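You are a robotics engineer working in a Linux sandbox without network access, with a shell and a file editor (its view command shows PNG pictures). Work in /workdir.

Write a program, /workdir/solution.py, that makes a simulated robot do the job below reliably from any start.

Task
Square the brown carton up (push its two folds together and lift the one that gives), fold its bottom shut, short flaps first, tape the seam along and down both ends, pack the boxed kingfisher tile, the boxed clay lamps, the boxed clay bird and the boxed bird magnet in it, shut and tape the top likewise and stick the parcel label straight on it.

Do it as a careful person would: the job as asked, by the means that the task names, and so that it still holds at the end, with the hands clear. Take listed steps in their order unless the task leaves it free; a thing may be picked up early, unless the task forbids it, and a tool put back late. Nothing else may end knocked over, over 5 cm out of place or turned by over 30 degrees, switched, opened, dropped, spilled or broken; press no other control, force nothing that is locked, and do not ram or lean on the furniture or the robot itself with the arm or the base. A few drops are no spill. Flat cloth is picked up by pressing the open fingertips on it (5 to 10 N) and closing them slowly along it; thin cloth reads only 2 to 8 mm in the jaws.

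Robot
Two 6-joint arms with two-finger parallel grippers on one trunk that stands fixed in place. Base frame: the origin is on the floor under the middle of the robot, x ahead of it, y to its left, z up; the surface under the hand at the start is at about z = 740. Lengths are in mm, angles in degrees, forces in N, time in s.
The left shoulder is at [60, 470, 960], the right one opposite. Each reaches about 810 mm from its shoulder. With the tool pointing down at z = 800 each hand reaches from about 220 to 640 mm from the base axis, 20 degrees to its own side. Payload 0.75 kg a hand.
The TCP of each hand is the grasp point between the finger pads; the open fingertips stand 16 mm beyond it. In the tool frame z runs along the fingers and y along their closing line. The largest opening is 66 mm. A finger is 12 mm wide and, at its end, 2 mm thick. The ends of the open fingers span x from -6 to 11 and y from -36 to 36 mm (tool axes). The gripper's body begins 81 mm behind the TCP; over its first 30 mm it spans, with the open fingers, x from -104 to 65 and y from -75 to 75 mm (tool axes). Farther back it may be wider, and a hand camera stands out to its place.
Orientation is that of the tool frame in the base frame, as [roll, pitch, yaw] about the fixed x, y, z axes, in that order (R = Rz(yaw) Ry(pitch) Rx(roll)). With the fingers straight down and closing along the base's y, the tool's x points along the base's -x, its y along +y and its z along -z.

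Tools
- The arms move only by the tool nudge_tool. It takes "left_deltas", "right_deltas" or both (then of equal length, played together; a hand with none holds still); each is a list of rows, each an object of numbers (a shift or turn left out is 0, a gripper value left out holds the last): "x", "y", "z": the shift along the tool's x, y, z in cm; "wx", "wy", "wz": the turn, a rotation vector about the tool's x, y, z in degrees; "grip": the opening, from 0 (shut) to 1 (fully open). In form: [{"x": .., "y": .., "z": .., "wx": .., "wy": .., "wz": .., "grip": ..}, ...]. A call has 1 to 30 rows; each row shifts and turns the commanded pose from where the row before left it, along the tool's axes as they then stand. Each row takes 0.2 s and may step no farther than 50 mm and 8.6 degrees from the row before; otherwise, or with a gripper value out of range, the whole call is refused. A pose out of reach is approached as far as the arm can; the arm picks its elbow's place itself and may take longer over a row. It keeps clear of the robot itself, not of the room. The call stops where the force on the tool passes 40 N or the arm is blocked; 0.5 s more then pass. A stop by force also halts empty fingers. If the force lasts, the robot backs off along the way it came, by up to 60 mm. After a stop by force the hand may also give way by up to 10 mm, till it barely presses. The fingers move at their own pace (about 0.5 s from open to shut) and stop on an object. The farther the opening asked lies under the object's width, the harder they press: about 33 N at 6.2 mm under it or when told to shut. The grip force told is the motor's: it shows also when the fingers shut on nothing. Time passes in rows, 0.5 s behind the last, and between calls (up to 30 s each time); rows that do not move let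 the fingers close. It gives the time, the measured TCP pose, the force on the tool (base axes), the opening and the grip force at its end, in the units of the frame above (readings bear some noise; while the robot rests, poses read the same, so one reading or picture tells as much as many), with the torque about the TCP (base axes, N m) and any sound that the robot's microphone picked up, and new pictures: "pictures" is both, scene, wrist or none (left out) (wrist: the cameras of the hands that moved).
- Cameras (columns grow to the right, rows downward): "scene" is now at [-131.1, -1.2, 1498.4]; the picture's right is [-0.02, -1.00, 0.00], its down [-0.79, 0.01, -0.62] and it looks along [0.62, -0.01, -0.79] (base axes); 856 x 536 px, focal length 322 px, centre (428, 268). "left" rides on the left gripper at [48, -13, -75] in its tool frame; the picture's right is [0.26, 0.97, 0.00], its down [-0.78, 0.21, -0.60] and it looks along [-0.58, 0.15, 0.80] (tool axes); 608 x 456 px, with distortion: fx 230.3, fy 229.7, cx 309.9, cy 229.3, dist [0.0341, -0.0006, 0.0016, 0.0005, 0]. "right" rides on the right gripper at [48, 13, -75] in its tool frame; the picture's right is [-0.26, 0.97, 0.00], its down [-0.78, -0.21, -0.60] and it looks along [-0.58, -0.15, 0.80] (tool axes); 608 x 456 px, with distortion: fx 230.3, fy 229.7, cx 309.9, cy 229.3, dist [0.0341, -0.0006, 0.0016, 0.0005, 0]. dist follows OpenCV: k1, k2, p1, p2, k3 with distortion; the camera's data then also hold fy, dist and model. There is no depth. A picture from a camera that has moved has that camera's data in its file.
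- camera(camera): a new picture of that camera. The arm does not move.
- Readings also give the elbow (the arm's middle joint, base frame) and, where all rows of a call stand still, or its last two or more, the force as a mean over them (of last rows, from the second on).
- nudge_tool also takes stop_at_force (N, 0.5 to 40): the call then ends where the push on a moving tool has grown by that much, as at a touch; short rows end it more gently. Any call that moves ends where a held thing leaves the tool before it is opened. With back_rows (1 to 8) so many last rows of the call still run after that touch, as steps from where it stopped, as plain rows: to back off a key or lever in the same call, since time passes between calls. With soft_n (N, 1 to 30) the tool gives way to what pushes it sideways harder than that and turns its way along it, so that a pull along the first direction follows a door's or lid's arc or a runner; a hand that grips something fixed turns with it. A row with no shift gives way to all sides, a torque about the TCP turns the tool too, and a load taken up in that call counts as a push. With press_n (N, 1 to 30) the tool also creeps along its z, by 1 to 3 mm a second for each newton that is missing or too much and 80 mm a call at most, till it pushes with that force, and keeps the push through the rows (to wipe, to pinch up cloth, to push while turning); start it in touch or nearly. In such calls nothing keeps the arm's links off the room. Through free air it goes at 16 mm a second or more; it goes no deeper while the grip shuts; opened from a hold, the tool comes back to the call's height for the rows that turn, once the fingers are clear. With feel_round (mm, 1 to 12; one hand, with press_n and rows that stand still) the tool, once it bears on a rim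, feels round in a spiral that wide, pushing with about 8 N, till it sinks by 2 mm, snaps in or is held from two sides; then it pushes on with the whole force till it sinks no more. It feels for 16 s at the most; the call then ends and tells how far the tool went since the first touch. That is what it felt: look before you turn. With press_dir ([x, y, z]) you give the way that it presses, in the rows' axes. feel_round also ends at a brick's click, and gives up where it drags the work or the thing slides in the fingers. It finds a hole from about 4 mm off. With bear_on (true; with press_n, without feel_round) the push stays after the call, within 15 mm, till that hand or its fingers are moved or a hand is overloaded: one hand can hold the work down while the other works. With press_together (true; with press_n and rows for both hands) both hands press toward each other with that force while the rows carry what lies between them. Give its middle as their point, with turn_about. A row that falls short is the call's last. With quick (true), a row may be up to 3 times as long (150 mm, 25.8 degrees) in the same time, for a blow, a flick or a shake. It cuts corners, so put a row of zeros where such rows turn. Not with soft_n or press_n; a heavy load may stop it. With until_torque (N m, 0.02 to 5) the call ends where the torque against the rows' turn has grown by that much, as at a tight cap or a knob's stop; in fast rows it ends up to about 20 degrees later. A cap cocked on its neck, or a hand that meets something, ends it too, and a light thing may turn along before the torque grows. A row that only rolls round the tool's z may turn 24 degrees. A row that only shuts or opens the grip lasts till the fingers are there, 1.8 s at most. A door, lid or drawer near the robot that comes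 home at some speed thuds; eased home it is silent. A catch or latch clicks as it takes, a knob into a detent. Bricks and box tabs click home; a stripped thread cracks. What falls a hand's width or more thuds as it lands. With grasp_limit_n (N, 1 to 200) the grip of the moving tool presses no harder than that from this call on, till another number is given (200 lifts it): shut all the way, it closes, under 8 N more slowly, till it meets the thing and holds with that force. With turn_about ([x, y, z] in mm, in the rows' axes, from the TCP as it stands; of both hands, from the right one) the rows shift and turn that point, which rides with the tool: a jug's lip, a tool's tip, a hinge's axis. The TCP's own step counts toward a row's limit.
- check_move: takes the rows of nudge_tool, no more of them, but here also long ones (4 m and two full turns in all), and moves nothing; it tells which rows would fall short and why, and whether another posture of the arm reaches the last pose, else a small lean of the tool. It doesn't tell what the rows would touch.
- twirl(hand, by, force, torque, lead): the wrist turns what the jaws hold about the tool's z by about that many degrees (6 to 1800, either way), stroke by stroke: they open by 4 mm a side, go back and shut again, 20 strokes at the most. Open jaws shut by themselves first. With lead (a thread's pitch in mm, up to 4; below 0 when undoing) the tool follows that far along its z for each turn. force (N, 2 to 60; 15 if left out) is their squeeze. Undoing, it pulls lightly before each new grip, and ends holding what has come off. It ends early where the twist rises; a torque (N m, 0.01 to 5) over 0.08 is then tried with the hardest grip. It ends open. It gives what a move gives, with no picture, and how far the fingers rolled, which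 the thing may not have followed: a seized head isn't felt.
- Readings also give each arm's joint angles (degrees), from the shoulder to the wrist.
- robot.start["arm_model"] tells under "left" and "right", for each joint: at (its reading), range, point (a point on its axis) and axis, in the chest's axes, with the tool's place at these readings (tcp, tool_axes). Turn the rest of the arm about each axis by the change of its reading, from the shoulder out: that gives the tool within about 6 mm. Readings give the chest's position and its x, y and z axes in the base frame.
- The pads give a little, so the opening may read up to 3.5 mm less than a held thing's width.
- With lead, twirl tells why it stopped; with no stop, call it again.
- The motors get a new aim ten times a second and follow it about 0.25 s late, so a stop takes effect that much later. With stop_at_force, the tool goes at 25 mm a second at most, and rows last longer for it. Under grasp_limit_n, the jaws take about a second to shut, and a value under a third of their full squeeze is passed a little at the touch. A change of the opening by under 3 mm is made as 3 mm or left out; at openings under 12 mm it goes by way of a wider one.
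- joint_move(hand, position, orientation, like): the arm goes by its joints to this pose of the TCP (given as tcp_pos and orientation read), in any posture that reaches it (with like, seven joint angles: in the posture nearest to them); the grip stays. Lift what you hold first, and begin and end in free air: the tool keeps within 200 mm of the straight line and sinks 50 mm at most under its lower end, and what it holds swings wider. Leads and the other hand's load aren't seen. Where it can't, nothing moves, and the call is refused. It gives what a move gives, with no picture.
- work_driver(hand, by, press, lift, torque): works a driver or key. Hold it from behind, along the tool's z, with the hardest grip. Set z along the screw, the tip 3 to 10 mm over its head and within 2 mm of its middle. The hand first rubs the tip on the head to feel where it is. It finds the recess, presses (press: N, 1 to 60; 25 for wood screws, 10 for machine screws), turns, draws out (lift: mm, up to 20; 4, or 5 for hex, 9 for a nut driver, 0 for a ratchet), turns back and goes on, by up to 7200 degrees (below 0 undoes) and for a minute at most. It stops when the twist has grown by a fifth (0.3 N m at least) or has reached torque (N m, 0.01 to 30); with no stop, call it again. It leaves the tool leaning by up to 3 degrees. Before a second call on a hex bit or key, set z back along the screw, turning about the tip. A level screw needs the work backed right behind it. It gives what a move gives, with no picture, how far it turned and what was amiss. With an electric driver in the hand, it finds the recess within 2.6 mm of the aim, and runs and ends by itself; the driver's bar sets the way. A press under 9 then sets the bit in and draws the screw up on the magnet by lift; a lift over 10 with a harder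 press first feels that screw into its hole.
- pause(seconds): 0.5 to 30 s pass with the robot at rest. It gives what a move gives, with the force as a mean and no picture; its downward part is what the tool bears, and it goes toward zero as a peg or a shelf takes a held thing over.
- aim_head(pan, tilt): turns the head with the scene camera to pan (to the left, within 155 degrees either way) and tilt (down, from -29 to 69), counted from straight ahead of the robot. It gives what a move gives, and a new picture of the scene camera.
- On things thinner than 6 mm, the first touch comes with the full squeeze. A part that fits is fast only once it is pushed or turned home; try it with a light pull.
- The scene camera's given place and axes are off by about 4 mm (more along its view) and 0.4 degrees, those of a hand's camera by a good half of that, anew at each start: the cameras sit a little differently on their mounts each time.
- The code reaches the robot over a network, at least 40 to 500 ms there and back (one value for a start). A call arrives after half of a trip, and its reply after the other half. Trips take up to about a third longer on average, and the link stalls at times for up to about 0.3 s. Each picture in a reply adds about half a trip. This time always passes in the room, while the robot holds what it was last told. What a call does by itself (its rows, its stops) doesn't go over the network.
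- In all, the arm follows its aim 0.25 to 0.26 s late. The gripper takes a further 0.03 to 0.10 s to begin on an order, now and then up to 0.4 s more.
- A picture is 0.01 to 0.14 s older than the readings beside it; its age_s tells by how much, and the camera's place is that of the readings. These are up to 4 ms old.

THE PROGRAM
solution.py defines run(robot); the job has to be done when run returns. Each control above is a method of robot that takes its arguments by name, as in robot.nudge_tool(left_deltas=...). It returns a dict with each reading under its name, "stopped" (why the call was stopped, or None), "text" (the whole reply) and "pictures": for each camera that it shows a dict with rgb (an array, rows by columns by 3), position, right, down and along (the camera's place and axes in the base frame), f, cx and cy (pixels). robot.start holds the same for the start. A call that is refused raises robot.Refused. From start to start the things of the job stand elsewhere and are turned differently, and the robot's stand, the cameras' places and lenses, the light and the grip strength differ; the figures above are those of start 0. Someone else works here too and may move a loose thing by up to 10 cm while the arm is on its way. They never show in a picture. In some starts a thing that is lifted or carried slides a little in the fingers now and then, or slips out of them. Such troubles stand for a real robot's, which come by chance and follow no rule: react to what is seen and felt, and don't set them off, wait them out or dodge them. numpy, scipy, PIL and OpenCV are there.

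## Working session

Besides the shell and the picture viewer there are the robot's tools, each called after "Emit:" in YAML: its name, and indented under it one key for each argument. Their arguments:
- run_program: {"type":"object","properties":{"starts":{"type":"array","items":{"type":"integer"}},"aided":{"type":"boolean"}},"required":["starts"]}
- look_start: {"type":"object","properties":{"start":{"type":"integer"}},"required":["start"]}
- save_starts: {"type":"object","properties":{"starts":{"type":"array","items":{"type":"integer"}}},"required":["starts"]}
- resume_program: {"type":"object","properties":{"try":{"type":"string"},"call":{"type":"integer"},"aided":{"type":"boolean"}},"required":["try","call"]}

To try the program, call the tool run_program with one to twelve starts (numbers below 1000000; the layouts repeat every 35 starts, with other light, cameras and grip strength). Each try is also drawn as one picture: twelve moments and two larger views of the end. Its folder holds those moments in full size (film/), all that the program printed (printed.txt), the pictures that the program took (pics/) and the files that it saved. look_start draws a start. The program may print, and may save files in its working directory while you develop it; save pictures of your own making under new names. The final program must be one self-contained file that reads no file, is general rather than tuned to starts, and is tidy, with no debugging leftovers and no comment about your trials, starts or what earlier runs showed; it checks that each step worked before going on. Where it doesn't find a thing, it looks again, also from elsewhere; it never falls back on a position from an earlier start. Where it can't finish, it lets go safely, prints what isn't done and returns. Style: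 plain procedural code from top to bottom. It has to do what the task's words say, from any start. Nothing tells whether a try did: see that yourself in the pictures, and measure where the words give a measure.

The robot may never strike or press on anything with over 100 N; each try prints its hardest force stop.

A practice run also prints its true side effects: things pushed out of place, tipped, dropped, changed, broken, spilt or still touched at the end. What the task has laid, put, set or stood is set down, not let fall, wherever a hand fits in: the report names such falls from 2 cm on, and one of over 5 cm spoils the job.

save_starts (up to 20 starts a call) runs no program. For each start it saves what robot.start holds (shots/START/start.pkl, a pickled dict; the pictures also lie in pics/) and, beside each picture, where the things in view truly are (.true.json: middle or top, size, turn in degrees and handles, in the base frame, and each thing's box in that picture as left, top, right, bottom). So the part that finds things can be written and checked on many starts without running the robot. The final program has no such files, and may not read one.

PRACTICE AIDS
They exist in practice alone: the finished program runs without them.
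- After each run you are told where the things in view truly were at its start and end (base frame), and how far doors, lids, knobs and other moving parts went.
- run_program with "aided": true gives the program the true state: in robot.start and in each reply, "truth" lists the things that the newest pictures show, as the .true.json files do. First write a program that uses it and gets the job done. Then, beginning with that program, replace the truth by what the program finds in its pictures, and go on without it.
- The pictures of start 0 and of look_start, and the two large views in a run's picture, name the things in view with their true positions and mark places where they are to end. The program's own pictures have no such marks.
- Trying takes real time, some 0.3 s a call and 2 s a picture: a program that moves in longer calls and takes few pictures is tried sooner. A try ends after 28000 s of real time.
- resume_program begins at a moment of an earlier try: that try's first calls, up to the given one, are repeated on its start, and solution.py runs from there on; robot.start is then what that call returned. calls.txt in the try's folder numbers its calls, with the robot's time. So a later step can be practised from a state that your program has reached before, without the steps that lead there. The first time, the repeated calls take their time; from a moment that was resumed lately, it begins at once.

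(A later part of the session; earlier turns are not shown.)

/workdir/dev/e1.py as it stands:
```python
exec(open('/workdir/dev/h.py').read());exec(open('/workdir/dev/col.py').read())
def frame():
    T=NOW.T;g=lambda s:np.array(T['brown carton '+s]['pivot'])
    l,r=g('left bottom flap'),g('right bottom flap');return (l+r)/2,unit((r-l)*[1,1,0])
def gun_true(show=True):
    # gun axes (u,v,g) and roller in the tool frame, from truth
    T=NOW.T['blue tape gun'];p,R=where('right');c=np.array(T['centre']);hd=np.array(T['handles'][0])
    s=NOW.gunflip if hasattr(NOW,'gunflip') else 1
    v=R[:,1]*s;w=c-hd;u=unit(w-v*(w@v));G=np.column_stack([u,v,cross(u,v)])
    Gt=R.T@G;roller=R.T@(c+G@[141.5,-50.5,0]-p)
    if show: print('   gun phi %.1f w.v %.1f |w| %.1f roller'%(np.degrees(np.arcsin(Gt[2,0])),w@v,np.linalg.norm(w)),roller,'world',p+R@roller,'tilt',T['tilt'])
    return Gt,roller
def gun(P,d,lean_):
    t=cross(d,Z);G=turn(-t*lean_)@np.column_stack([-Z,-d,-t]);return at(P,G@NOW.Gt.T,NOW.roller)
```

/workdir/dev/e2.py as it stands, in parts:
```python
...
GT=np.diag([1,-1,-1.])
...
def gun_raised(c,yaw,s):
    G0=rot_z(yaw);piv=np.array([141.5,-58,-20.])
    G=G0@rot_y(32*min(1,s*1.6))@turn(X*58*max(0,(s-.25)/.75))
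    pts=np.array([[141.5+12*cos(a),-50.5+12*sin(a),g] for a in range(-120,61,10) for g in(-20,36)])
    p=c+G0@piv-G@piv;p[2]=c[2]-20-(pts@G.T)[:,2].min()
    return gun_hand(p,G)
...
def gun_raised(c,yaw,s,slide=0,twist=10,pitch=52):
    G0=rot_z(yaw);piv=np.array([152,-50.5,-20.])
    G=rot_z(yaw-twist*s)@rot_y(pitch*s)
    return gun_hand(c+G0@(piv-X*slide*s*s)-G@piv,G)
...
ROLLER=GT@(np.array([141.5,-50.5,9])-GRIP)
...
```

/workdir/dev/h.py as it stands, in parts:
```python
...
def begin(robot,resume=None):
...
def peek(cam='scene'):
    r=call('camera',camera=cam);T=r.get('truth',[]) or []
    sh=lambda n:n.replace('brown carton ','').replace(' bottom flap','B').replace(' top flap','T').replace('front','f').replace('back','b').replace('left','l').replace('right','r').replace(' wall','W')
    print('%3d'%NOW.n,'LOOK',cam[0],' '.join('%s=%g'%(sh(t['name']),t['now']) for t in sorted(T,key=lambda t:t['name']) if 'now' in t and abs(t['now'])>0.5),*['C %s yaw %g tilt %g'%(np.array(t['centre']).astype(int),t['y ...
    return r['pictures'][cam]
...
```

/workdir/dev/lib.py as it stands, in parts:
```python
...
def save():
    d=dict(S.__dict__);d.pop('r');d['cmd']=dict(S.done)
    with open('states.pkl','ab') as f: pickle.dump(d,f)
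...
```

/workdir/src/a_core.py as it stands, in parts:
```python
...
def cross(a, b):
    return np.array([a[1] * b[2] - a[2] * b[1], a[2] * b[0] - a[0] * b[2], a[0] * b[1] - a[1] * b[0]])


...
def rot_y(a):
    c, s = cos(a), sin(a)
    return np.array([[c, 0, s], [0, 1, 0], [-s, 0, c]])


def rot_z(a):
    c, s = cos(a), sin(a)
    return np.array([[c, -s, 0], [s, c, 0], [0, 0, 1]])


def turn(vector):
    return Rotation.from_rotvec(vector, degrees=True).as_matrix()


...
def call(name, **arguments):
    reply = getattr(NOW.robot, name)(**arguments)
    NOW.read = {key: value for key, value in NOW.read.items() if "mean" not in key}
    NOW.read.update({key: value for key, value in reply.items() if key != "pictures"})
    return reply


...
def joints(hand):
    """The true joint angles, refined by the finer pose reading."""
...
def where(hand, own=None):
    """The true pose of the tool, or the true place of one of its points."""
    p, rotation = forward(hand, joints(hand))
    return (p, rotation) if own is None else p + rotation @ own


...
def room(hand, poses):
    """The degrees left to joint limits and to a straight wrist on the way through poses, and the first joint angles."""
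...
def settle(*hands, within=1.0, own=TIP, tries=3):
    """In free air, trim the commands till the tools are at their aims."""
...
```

```bash
cd /workdir && cat > tmp/t.py <<'EOF'
exec(open('/workdir/dev/e2.py').read())
for h in HANDS: ARM[h]=SimpleNamespace(offset=np.zeros(6))
def held(p,yaw,pitch): return p,rot_z(yaw)@rot_y(pitch)@GT.T
for c,yaw in (((427,-245),-2),((500,-136),11),((400,-355),-15),((500,-355),11),((400,-136),-15),((500,-136),-15),((400,-355),11)):
  c=np.r_[c,772.]
  for pitch in (30,40,45):
    a=gun_raised(c,yaw,1,0,0,pitch)
    route=[gun_raised(c,yaw,s,0,0,pitch) for s in(0,.5,1)]+[held(a[0]+Z*40,yaw,pitch),held(a[0]+Z*100-X*30,yaw,pitch),held(np.array([400,-200,1040]),-60,pitch),held(np.array([400,-130,1080]),-110,60),held(np.array([400,-100,1100]),-127,90)]
    print(c,yaw,pitch,[round(room('right',route[:k])[0]) for k in range(3,9)])
EOF
python3 tmp/t.py
```

```text
[ 427. -245.  772.] -2 30 [19, 19, 19, 19, 19, 9]
[ 427. -245.  772.] -2 40 [14, 8, 5, 5, 5, 5]
[ 427. -245.  772.] -2 45 [3, -99, -99, -99, -99, -99]
[ 500. -136.  772.] 11 30 [-99, -99, -99, -99, -99, -99]
[ 500. -136.  772.] 11 40 [-99, -99, -99, -99, -99, -99]
[ 500. -136.  772.] 11 45 [-99, -99, -99, -99, -99, -99]
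[ 400. -355.  772.] -15 30 [15, 15, 15, 15, 15, 9]
[ 400. -355.  772.] -15 40 [15, 15, 14, 14, 14, 9]
[ 400. -355.  772.] -15 45 [15, 12, 6, 6, 6, 6]
[ 500. -355.  772.] 11 30 [-5, -99, -99, -99, -99, -99]
[ 500. -355.  772.] 11 40 [-99, -99, -99, -99, -99, -99]
[ 500. -355.  772.] 11 45 [-99, -99, -99, -99, -99, -99]
[ 400. -136.  772.] -15 30 [29, 29, 27, 27, 27, 9]
[ 400. -136.  772.] -15 40 [22, 16, 13, 13, 13, 9]
[ 400. -136.  772.] -15 45 [13, 8, 6, 6, 6, 6]
[ 500. -136.  772.] -15 30 [-99, -99, -99, -99, -99, -99]
[ 500. -136.  772.] -15 40 [-99, -99, -99, -99, -99, -99]
[ 500. -136.  772.] -15 45 [-99, -99, -99, -99, -99, -99]
[ 400. -355.  772.] 11 30 [-5, -5, -5, -5, -5, -5]
[ 400. -355.  772.] 11 40 [-5, -99, -99, -99, -99, -99]
[ 400. -355.  772.] 11 45 [-99, -99, -99, -99, -99, -99]
```

```bash
cd /workdir && cat >> dev/e2.py <<'EOF'
def held(p,yaw,pitch): return np.asarray(p,float),rot_z(yaw)@rot_y(pitch)@GT.T
def gun_true(show=True):
    T=NOW.T['blue tape gun'];p,R=where('right');c=R.T@(np.array(T['centre'])-p);hd=R.T@(np.array(T['handles'][0])-p)
    w=c-hd;phi=np.degrees(np.arctan2(w[2],w[0]));tw=np.degrees(np.arcsin(-w[1]/np.linalg.norm(w))-np.arcsin(17/95))
    Gt=rot_y(-phi)@rot_z(-tw)@GT
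    ro=c+Gt@[141.5,-50.5,0]
    if show: print('   gun c',c,'phi %.1f twist %.1f'%(phi,tw),'roller',ro,'world',p+R@ro,'q',joints('right').round())
    return Gt,ro
def fit():
    NOW.Gt,NOW.roller=gun_true(False);ARM['right'].push_at=NOW.roller
def gun(P,d,l):
    t=cross(d,Z);G=turn(-t*l)@np.column_stack([-Z,-d,-t]);return at(P,G@getattr(NOW,'Gt',GT).T,getattr(NOW,'roller',ROLLER))
EOF
cat > solution.py <<'EOF'
exec(open('/workdir/dev/e2.py').read())
def run(robot):
    begin(robot,('045_start1',161));VERB[0]=False
    c=np.array([427,-245,772.]);yaw=-2;pitch=38
    ARM['right'].load=2.5;ARM['right'].load_at=np.zeros(3)
    go(right=[gun_raised(c,yaw,s,15,0,pitch) for s in(.2,.4,.6,.8,1)],speed=80,spin=25);peek();gun_true()
    ARM['right'].load=3.8;ARM['right'].load_at=np.array([53,-10,-9.]);ARM['right'].push_at=ROLLER
    a=aim('right')[0]
    go(right=held(a+Z*40-X*5,yaw,pitch),speed=40);peek();gun_true()
    go(right=held(a+Z*110-X*30,yaw,pitch),speed=80);peek();gun_true()
    go(right=held([400,-200,1040],-60,pitch),speed=100);peek();gun_true()
    go(right=[held([400,-160,1060],-110,60),held([400,-160,1060],-127,85)],speed=100);peek();gun_true();peek('right')
    ck('gun');fit();VERB[0]=True
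    C,e=frame();C=C+4*Z;NOW.C,NOW.e=C,e;d=-e;print(C,e)
    W=C+e*(106.75+12)-Z*50;E=C+e*105;F=C-e*105
    print(room('right',[gun(W+e*30,d,-50),gun(W+Z*55,d,-45),gun(E+Z*16,d,-20),gun(C+Z*16,d,0),gun(F+Z*16,d,30),gun(F-e*14,d,55),gun(F-e*14-Z*50,d,55)]))
    go(right=[gun(W+e*40+Z*70,d,-25),gun(W+e*15,d,-50)],speed=100);settle('right',own=NOW.roller);peek();gun_true()
    ck('ready')
    for f in (0,4,8):
        go(right=gun(W,d,-50),push={'right':d*f},speed=30,rest=3);peek();gun_true()
    go(right=gun(W+Z*35,d,-50),speed=30);peek();gun_true()
    ck('wall')
    go(right=gun(W+Z*60+e*25,d,-50),push={'right':d*0},speed=30);peek();gun_true()
    call('aim_head',pan=-5,tilt=45)
EOF
```

```text
(no output)
```

Emit:
resume_program:
  try: "runs/045_start1"
  call: 161
  aided: true

```text
start 1: the program ran to its end; ended at 316 s after 25 calls; force stops 0; side effects: sh gun is still touched; sh carton back bottom is still touched; sh carton front bottom is still touched; sh gun does not stay where it was left; picture: runs/049_start1/film.png
truly, at the start (base frame, mm): brown carton middle [426.0, 110.0, 742.0], turned -88.0 degrees; boxed kingfisher tile middle [507.0, 516.0, 765.0], turned 157.0 degrees; brown carton inside top [382.0, 109.0, 818.0], turned -88.0 degrees; boxed clay lamps middle [310.0, 370.0, 767.0], turned 96.0 degrees; boxed clay bird middle [347.0, 485.0, 770.0], turned -3.0 degrees; boxed bird magnet middle [396.0, 339.0, 763.0], turned 55.0 degrees; parcel label middle [429.0, -378.0, 827.0], turned -92.0 degrees; brown carton back bottom flap middle [343.0, -43.0, 751.0], turned to 0.0 degrees (shut 90.0, open 0.0); brown carton back wall middle [432.0, -40.0, 751.0], turned to 178.0 degrees (shut 90.0, open 0.0);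 brown carton front bottom flap middle [338.0, 107.0, 742.0], turned to 0.0 degrees (shut 90.0, open 0.0); brown carton left bottom flap middle [340.0, 137.0, 748.0], turned to 0.0 degrees (shut 90.0, open 0.0); brown carton left wall middle [425.0, 140.0, 748.0], turned to 2.0 degrees (shut 90.0, open 0.0); brown carton back top flap middle [521.0, -36.0, 751.0], turned to 0.0 degrees (shut 90.0, open 0.0); brown carton front top flap middle [515.0, 114.0, 742.0], turned to 0.0 degrees (shut 90.0, open 0.0); brown carton left top flap middle [510.0, 144.0, 748.0], turned to 0.0 degrees (shut 90.0, open 0.0); order ware board middle [430.0, 384.0, 746.0], turned -88.0 degrees
truly, at the end (base frame, mm): brown carton middle [357.0, -13.0, 866.0], turned -37.0 degrees; boxed kingfisher tile middle [507.0, 516.0, 765.0], turned 157.0 degrees; brown carton inside top [403.0, 49.0, 911.0], turned -37.0 degrees; boxed clay lamps middle [310.0, 370.0, 767.0], turned 96.0 degrees; boxed clay bird middle [347.0, 486.0, 770.0], turned -3.0 degrees; boxed bird magnet middle [396.0, 339.0, 763.0], turned 55.0 degrees; parcel label middle [429.0, -378.0, 827.0], turned -92.0 degrees; brown carton left bottom flap middle [349.0, 88.0, 913.0], turned to 90.0 degrees (shut 90.0, open 0.0); blue tape gun middle [631.0, -128.0, 979.0], turned 147.0 degrees; brown carton front bottom flap middle [380.0, 18.0, 917.0], turned to 90.3 degrees (shut 90.0, open 0.0); brown carton back bottom flap middle [429.0, 77.0, 917.0], turned to 90.3 degrees (shut 90.0, open 0.0); brown carton left wall middle [319.0, 112.0, 866.0], turned to 88.5 degrees (shut 90.0, open 0.0); brown carton back wall middle [452.0, 108.0, 866.0], turned to 91.5 degrees (shut 90.0, open 0.0); brown carton right bottom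 flap middle [460.0, 7.0, 913.0], turned to 90.0 degrees (shut 90.0, open 0.0); brown carton left top flap middle [320.0, 112.0, 782.0], turned to -0.0 degrees (shut 90.0, open 0.0); brown carton right wall middle [490.0, -17.0, 867.0], turned to 88.5 degrees (shut 90.0, open 0.0)
truly, parts that move: brown carton back bottom flap turns from 90 (shut) to 0 (open) degrees: 0 at the start, 0 to 90.3 on the way, 90.3 at the end; brown carton back wall turns from 90 (shut) to 0 (open) degrees: 178 at the start, 91.2 to 178 on the way, 91.5 at the end; brown carton front bottom flap turns from 90 (shut) to 0 (open) degrees: 0 at the start, 0 to 90.3 on the way, 90.3 at the end; brown carton left bottom flap turns from 90 (shut) to 0 (open) degrees: 0 at the start, 0 to 90 on the way, 90 at the end; brown carton left wall turns from 90 (shut) to 0 (open) degrees: 2 at the start, 2 to 88.8 on the way, 88.5 at the end; brown carton back top flap turns from 90 (shut) to 0 (open) degrees: 0 at the start, 0 to 0 on the way, 0 at the end; brown carton front top flap turns from 90 (shut) to 0 (open) degrees: 0 at the start, 0 to 1.3 on the way, 1.1 at the end; brown carton left top flap turns from 90 (shut) to 0 (open) degrees: 0 at the start, 0 to 0 on the way, -0 at the end
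-323.9  900.6] q [  22.   15.   82.   37.   89. -100.]
171 LOOK s bB=90.3 bW=91.4 fB=90.3 lB=90 lW=88.6 rB=90 rW=88.6 C [357 -13 866] yaw -37 tilt 90
   gun c [ 42.7 -14.8  -1.4] phi 13.5 twist -0.1 roller [180.2  35.9  31.7] world [ 378.6 -124.8  873.4] q [  35.   -5.  134.  149.   38. -156.]
172 LOOK r bB=90.3 bW=91.4 fB=90.3 lB=90 lW=88.6 rB=90 rW=88.6 C [357 -13 866] yaw -37 tilt 90
== CK 172 gun t 297.4
[405.  47. 917.] [ 0.8 -0.6  0. ]
(np.float64(0.7590102066139864), array([ 17.5,  48.2,  67.1, -77.2, -46.3, 113.7]))
173 r tip [511.3 -34.3 863.7] miss [ 0.1 -0.1 -3.3] F [-6.6 -1.9 -2.8] g 21.8
174 r tip [510.8 -34.2 867.3] miss [-0.5  0.   0.3] F [-6.3 -0.9 -3.1] g 21.8
175 LOOK s bB=90.3 bW=91.5 fB=90.3 lB=90 lW=88.5 rB=90 rW=88.5 C [357 -13 866] yaw -37 tilt 90
   gun c [ 43.5 -14.7  -4.1] phi 9.0 twist -0.1 roller [183.2  35.9  17.9] world [502.4 -45.5 867.5] q [ 19.  47.  70. 105.  46. -69.]
== CK 175 ready t 303.7
176 r tip [499.8 -27.2 861.6] miss [ 0.4 -2.  -5.4] F [ 8.1  2.2 -7.2] g 21.8
177 LOOK s bB=90.3 bW=91.5 fB=90.3 lB=90 lW=88.5 rB=90 rW=88.5 C [357 -13 866] yaw -37 tilt 90
   gun c [ 43.1 -14.3  -4.1] phi 9.0 twist -0.1 roller [182.7  36.4  18.1] world [491.5 -38.3 862.5] q [ 20.  45.  74. 108.  45. -72.]
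178 r tip [500.  -26.5 861.9] miss [ 0.7 -1.4 -5.1] F [ 9.6 -0.9 -6.7] g 21.8
179 LOOK s bB=90.3 bW=91.5 fB=90.3 lB=90 lW=88.5 rB=90 rW=88.5 C [357 -13 866] yaw -37 tilt 90
   gun c [ 43.7 -14.8  -3.7] phi 8.9 twist 0.7 roller [184.1  33.9  18.2] world [492.1 -38.1 860. ] q [ 20.  45.  74. 108.  45. -72.]
180 r tip [497.2 -23.9 860.9] miss [-2.2  1.2 -6.1] F [ 7.  -3.5 -6.3] g 22.0
181 LOOK s bB=90.3 bW=91.5 fB=90.3 lB=90 lW=88.5 rB=90 rW=88.5 C [357 -13 866] yaw -37 tilt 90
   gun c [ 42.3 -16.6  -4.8] phi 7.9 twist 2.8 roller [184.8  27.   15.1] world [491.1 -41.  853.8] q [ 21.  45.  74. 108.  45. -72.]
182 r tip [491.2 -21.1 892.9] miss [-8.1  4.  -9.1] F [ 4.6 -3.1 -8.1] g 22.9
183 LOOK s bB=90.3 bW=91.5 fB=90.3 lB=90 lW=88.5 rB=90 rW=88.5 C [357 -13 867] yaw -37 tilt 90
   gun c [ 41.6 -18.4  -5.3] phi 6.0 twist 5.5 roller [186.5  18.2   9.8] world [486.7 -46.  879. ] q [ 21.  42.  72. 103.  44. -66.]
== CK 183 wall t 311.7
184 r tip [520.  -41.6 926.8] miss [ 0.8 -1.3 -0.2] F [-4.3 -1.4 -3.4] g 22.0
185 LOOK s bB=90.3 bW=91.5 fB=90.3 lB=90 lW=88.5 rB=90 rW=88.5 C [357 -13 867] yaw -37 tilt 90
   gun c [ 43.6 -16.   -2.4] phi 10.5 twist 2.2 roller [184.5  29.1  23.8] world [516.9 -50.  920. ] q [ 18.  42.  66.  96.  45. -57.]
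```

```bash
cd /workdir && head -12 runs/049_start1/printed.txt | cut -c1-200; ls runs/049_start1/pics | grep png | tr '\n' ' '; python3 - <<'EOF'
from PIL import Image
import glob
fs=sorted(glob.glob('/workdir/runs/049_start1/pics/*scene.png'))[-5:-1]
W=Image.new('RGB',(1600,1200))
for i,f in enumerate(fs): W.paste(Image.open(f).crop((400,150,600,300)).resize((800,600),Image.LANCZOS),(i%2*800,i//2*600))
W.save('/workdir/tmp/a.png')
EOF
```

```text
163 LOOK s bB=90.3 bW=91.4 fB=90.3 lB=90 lW=88.6 rB=90 C [357 -13 866] yaw -37 tilt 90
   gun c [ 37.9 -16.9  -6.5] phi 0.5 twist 0.3 roller [179.7  32.9  -5.3] world [ 569.  -303.   777.4] q [  23.   42.   68.   15.  105. -156.]
165 LOOK s bB=90.3 bW=91.4 fB=90.3 lB=90 lW=88.6 rB=90 C [357 -13 866] yaw -37 tilt 90
   gun c [ 39.6 -16.6   0.7] phi 11.7 twist -0.2 roller [178.   34.5  29.4] world [ 541.8 -302.1  788.1] q [  23.   39.   65.   16.  110. -154.]
167 LOOK s bB=90.3 bW=91.4 fB=90.3 lB=90 lW=88.6 rB=90 rW=88.6 C [357 -13 866] yaw -37 tilt 90
   gun c [ 39.7 -16.9   1.6] phi 12.9 twist 0.4 roller [178.   32.6  33.2] world [ 515.3 -299.6  856.1] q [  24.   31.   66.   18.  117. -150.]
169 LOOK s bB=90.3 bW=91.4 fB=90.3 lB=90 lW=88.6 rB=90 rW=88.6 C [357 -13 866] yaw -37 tilt 90
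   gun c [ 41.5 -14.3   1.1] phi 13.2 twist -0.3 roller [179.   36.8  33.4] world [ 426.9 -323.9  900.6] q [  22.   15.   82.   37.   89. -100.]
171 LOOK s bB=90.3 bW=91.4 fB=90.3 lB=90 lW=88.6 rB=90 rW=88.6 C [357 -13 866] yaw -37 tilt 90
   gun c [ 42.7 -14.8  -1.4] phi 13.5 twist -0.1 roller [180.2  35.9  31.7] world [ 378.6 -124.8  873.4] q [  35.   -5.  134.  149.   38. -156.]
172 LOOK r bB=90.3 bW=91.4 fB=90.3 lB=90 lW=88.6 rB=90 rW=88.6 C [357 -13 866] yaw -37 tilt 90
== CK 172 gun t 297.4
205_right.png 207_scene.png 209_scene.png 211_scene.png 213_scene.png 215_scene.png 216_right.png 219_scene.png 221_scene.png 223_scene.png 225_scene.png 227_scene.png 229_scene.png 230_scene.png 
```

View /workdir/tmp/a.png

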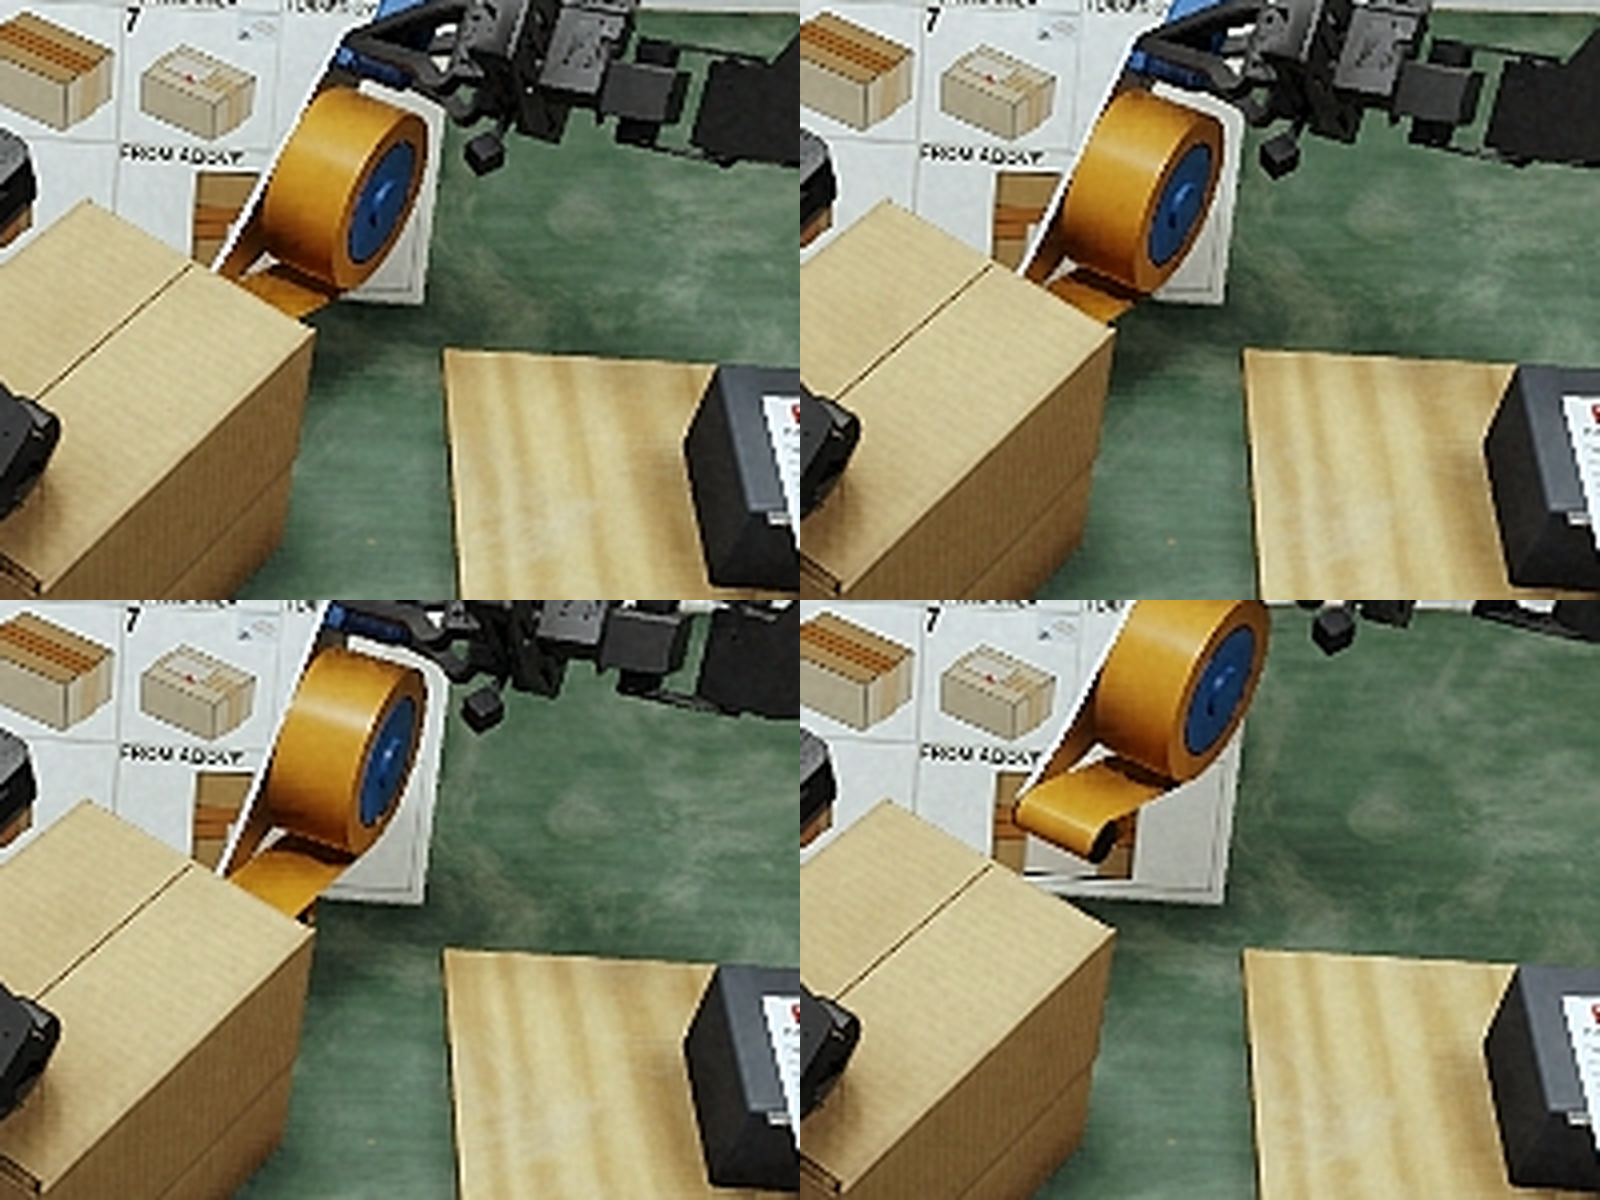

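```bash
cd /workdir && python3 - <<'EOF'
from PIL import Image
import glob
fs=sorted(glob.glob('/workdir/runs/040_start1/pics/*scene.png'))[-4:]
W=Image.new('RGB',(1600,1200))
for i,f in enumerate(fs): W.paste(Image.open(f).crop((380,160,580,310)).resize((800,600),Image.LANCZOS),(i%2*800,i//2*600))
W.save('/workdir/tmp/a.png')
EOF
cat runs/024_start1/solution.py; cut -c1-180 runs/024_start1/printed.txt | tail -30
```

```text
import sys; sys.path.insert(0,'/workdir/dev')
from lib import *
def run(robot):
    begin(robot,('013_start1',4))
    move(right=[shift('right',Z*40),shift('right',Z*180)],v=80,q=True)
    tip=np.array([-183.5,-33.5,-9])
    t=Rz(90)@X;d=np.cross(Z,t)
    def Rg(lean,rock=0): return Rv(d*rock)@Rv(-t*lean)@tool(t,xdir=Z)
    P0=np.array([445,140,764.])
    jmove(right=(P0+Z*80-Rg(25)@tip,Rg(25)),left=([345,255,800],tool([.45,-.7,-.6],xdir=-Z)))
    print(joints('right'));ck('gun')
    move(right=(P0+Z*35-Rg(25)@tip,Rg(25)),q=True)
    move(right=shift('right',-Z*60),v=25,stop_at_force=5)
    look('left',False)
    move(right=shift('right',-Z*20),v=25,hold=5)
    P=S.cmd['right'][0]+Rg(25)@tip
    for rock in (8,-8,0):
        r=move(right=(P-Rg(25,rock)@tip,Rg(25,rock)),v=30,w=10);print(r['right_moment'],r['right_orientation'])
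        look('left',False)
    r=move(right=shift('right',d*45),v=25);look('left',False)
    r=move(right=shift('right',d*45),v=25);look('left',False)
    r=move(right=shift('right',Z*70),v=60)
    look('left',False);look()
  7 l at [345.8 256.4 794.8] err [ 0.8  1.4 -5.2] F [ 1.3 -0.9 -2.9] g 66.0 
  7 r at [ 399.2  147.3 1022.4] err [ 1.4 -1.7 -2.1] F [-3.3 -3.9 -3.3] g 21.8 
[  51.1   45.3   64.9  -67.4  -42.2 -143.9]
== CK 7 gun t 22.5
  9 r at [398.4 148.1 944.5] err [0. 0. 0.] F [-0.6 -0.2 -3.8] g 21.8 stopped in row 8 (right hand): the force on the tool changed by as much as 
 11 r at [398.  149.4 942.6] err [-0.4  1.3 18.1] F [-2.7 -4.3  3.4] g 21.8 
 12 r at [398.8 175.6 940.7] err [ 0.4  2.5 19.2] F [-4.5 -6.2  4.3] g 21.8 
[-0.12, -0.01, 0.03] [102.8, -62.6, 168.7]
 14 r at [398.6 126.1 939. ] err [ 0.2  3.2 15. ] F [ 0.6  1.5 -0.6] g 21.8 
[-0.06, 0.03, -0.05] [69.6, -61.9, -161.0]
 16 r at [398.3 150.6 939.8] err [-0.1  2.5 15.3] F [-0.1 -0.8  5.4] g 21.8 
[0.28, -0.39, 0.14] [85.0, -62.1, -175.3]
 18 r at [358.9 149.5 938.5] err [ 5.5  1.4 14. ] F [4.3 4.5 5.2] g 21.8 
 20 r at [314.6 149.3 937.6] err [ 6.2  1.2 13.1] F [4.2 4.  4. ] g 21.8 
 22 r at [309.1 147.6 967.9] err [  0.7  -0.5 -26.6] F [ 2.6  2.7 -7.3] g 21.8 
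 24 LOOK s bW=178 lW=2 C [426 110 742] yaw -88 tilt 0
```

View /workdir/tmp/a.png

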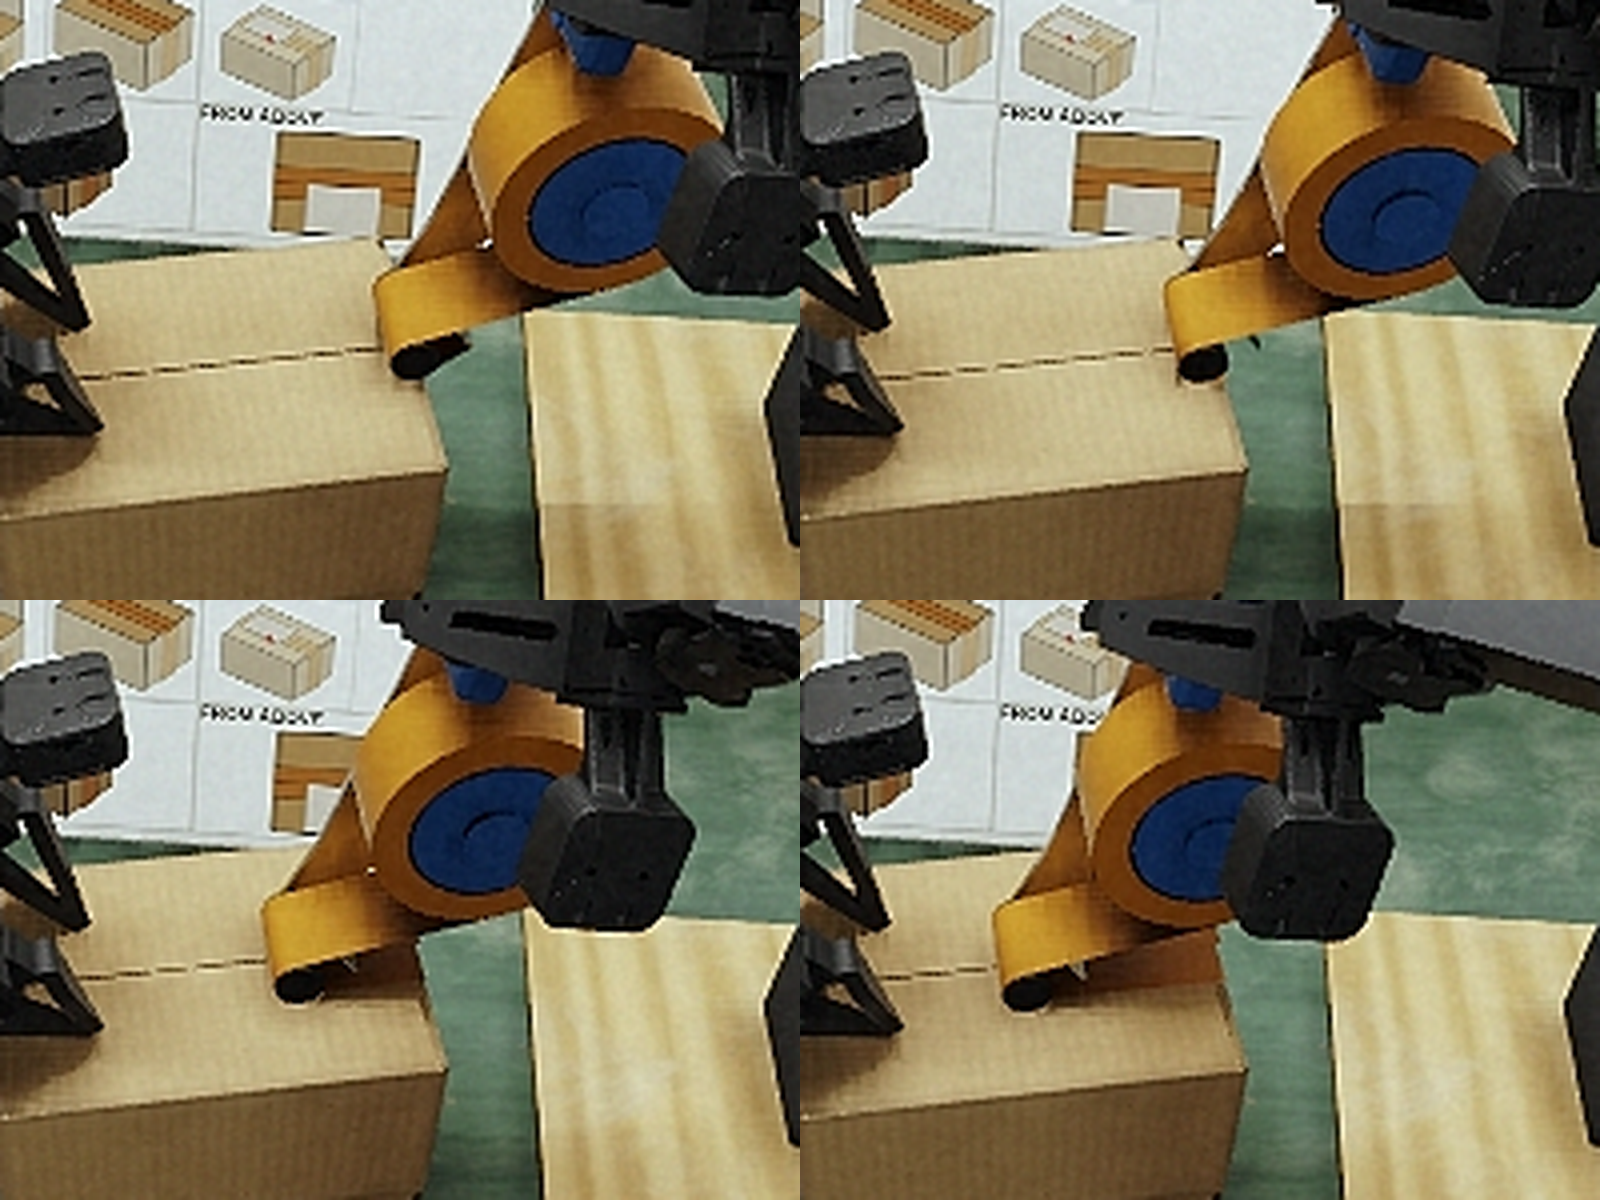

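```bash
cd /workdir && cut -c1-170 runs/039_start1/printed.txt | grep -v LOOK; python3 - <<'EOF'
from PIL import Image
import glob
fs=sorted(glob.glob('/workdir/runs/039_start1/pics/*scene.png'))[:6]
W=Image.new('RGB',(1800,900))
for i,f in enumerate(fs): W.paste(Image.open(f).crop((420,190,620,340)).resize((600,450),Image.LANCZOS),(i%3*600,i//3*450))
W.save('/workdir/tmp/a.png')
EOF
```

```text
   gun phi 39.3 w.v 19.9 |w| 95.3 roller [-152.6  -33.   112.4] world [527.4 -95.  898.3] tilt 129
149 l tip [372.3  69.8 924.5] miss [-1.1 -3.3  4.5] F [ 2.5 -3.2 12.7] g 64.9
150 r tip [ 409.  -112.9  866.2] miss [ 0.8  1.3 -0.8] F [-2.6 -3.4 -4.7] g 21.8
[ 46.3  -3.9 112.4 136.  -30.   72.2]
151 r tip [406.1 -97.5 867.6] miss [0.6 2.  0.6] F [-2.5 -3.6 -4.9] g 21.8
   gun phi 39.9 w.v 20.4 |w| 95.0 roller [-154.1  -32.5  113.8] world [406.2 -97.6 865.5] tilt 90
153 r tip [404.  -93.6 868.3] miss [-1.5  5.9  1.3] F [-1.6 -5.8 -4.8] g 21.8
   gun phi 39.9 w.v 20.5 |w| 95.0 roller [-154.1  -32.7  113.3] world [403.6 -93.6 866.6] tilt 90
== CK 154 wall t 280.2
155 r tip [401.1 -93.3 915.7] miss [-4.4  6.2 -1.3] F [ 1.6 -2.2 -7.8] g 21.8
   gun phi 39.3 w.v 22.0 |w| 95.0 roller [-155.6  -32.   112.1] world [399.1 -94.3 913.4] tilt 90
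157 r tip [400.5 -92.9 921.3] miss [-4.6  4.5 -3.4] F [ 0.3 -2.7 -6.9] g 21.8
158 r tip [400.  -91.5 925. ] miss [-4.1  0.4 -5.4] F [-2.4 -5.5 -4.8] g 21.8
159 r tip [402.3 -92.2 921.8] miss [ -0.4  -8.  -10.7] F [-2.3 -5.6 -5.8] g 21.8
   gun phi 39.4 w.v 20.8 |w| 95.1 roller [-155.2  -32.5  112.4] world [400.6 -92.7 919.8] tilt 90
161 r tip [402.  -60.4 911.8] miss [  9.4 -30.3 -20.7] F [ -0.3 -11.4  -5.9] g 24.2
   gun phi 37.8 w.v 35.7 |w| 94.7 roller [-156.2  -22.2  106. ] world [397.1 -72.6 912. ] tilt 87
164 r tip [406.1 -38.  909.6] miss [ 20.8 -47.2 -22.9] F [  0.2 -18.1  -5.1] g 27.9
   gun phi 36.8 w.v 43.0 |w| 95.0 roller [-156.4  -15.9  102.8] world [400.  -56.9 911.8] tilt 83
```

View /workdir/tmp/a.png

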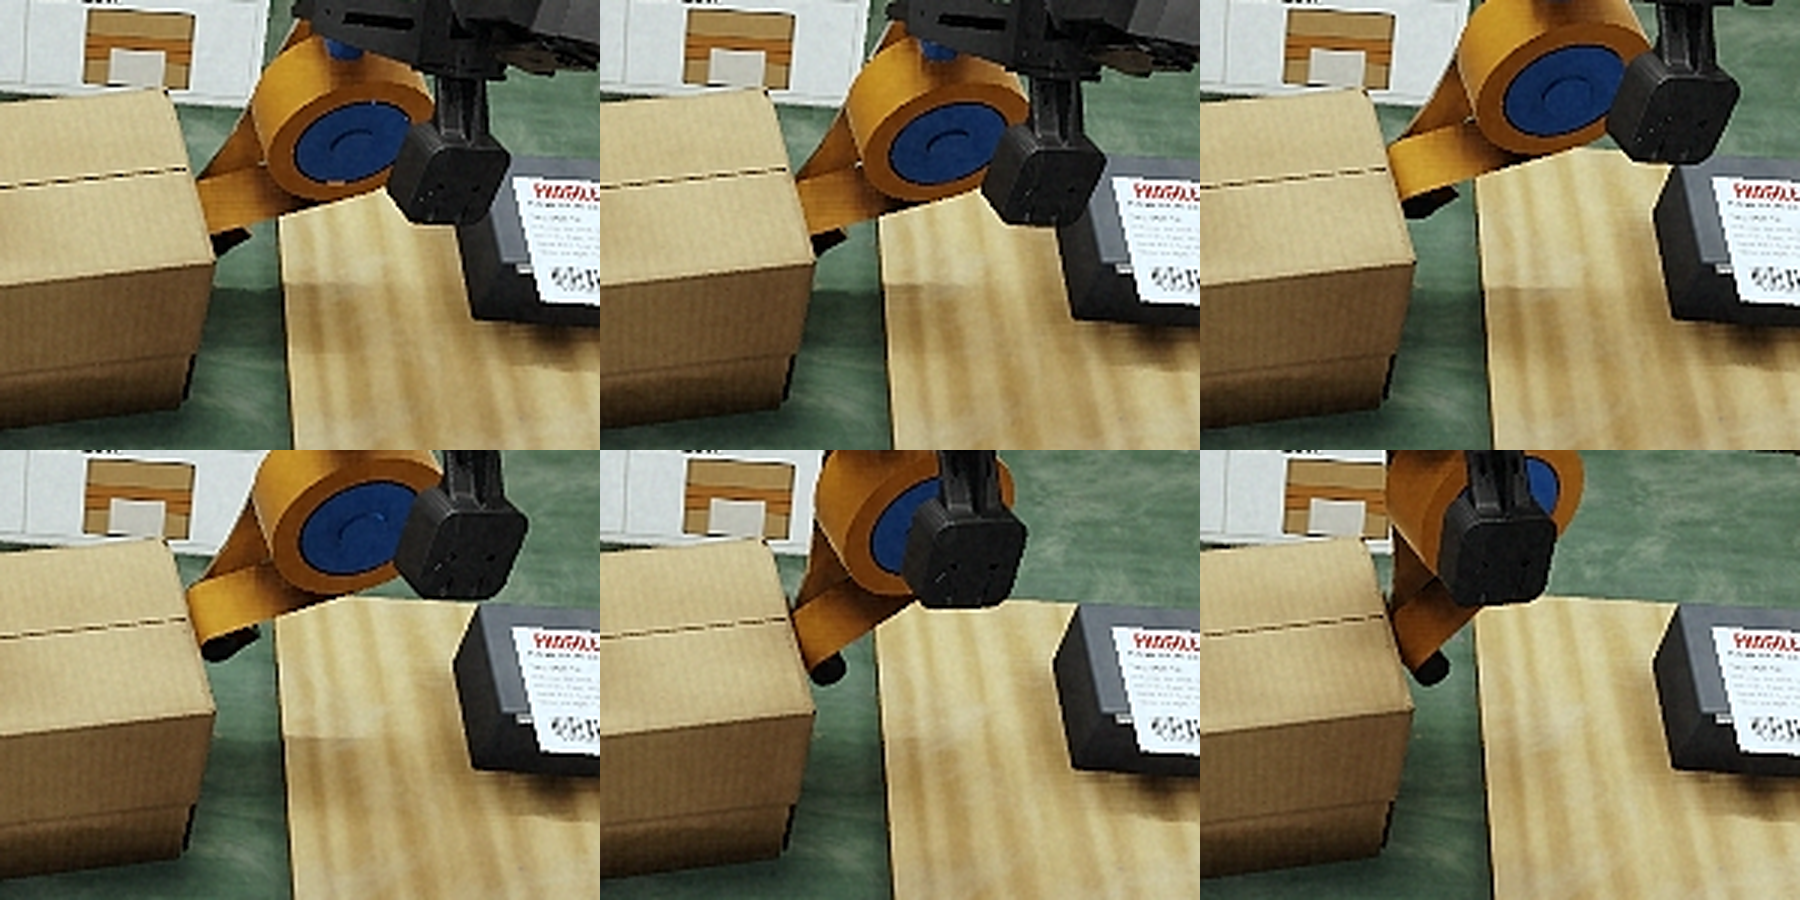

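```bash
cd /workdir && python3 - <<'EOF'
from PIL import Image
import glob, numpy as np
fs=sorted(glob.glob('/workdir/runs/039_start1/pics/*scene.png'))[3:6]+sorted(glob.glob('/workdir/runs/040_start1/pics/*scene.png'))[1:3]+[sorted(glob.glob('/workdir/runs/049_start1/pics/*scene.png'))[-2]]
W=Image.new('RGB',(1800,1200))
for i,f in enumerate(fs):
    box=(470,215,530,275) if i<3 else (460,210,520,270) if i<5 else (440,180,500,240)
    a=np.array(Image.open(f).convert('RGB').crop(box).resize((600,600),Image.BICUBIC))/255.
    W.paste(Image.fromarray((a**.55*255).astype('uint8')),(i%3*600,i//3*600))
W.save('/workdir/tmp/a.png')
EOF
ls runs/039_start1/film runs/039_start1/pics
```

```text
runs/039_start1/film:
00_273s.png
01_278s.png
02_278s.png
03_280s.png
04_284s.png
05_284s.png
06_288s.png
07_288s.png
08_291s.png
09_293s.png
10_293s.png
11_294s.png

runs/039_start1/pics:
190_right.json
190_right.png
194_scene.json
194_scene.png
196_scene.json
196_scene.png
198_scene.json
198_scene.png
202_scene.json
202_scene.png
204_scene.json
204_scene.png
205_left.json
205_left.png
207_scene.json
207_scene.png
208_left.json
208_left.png
```

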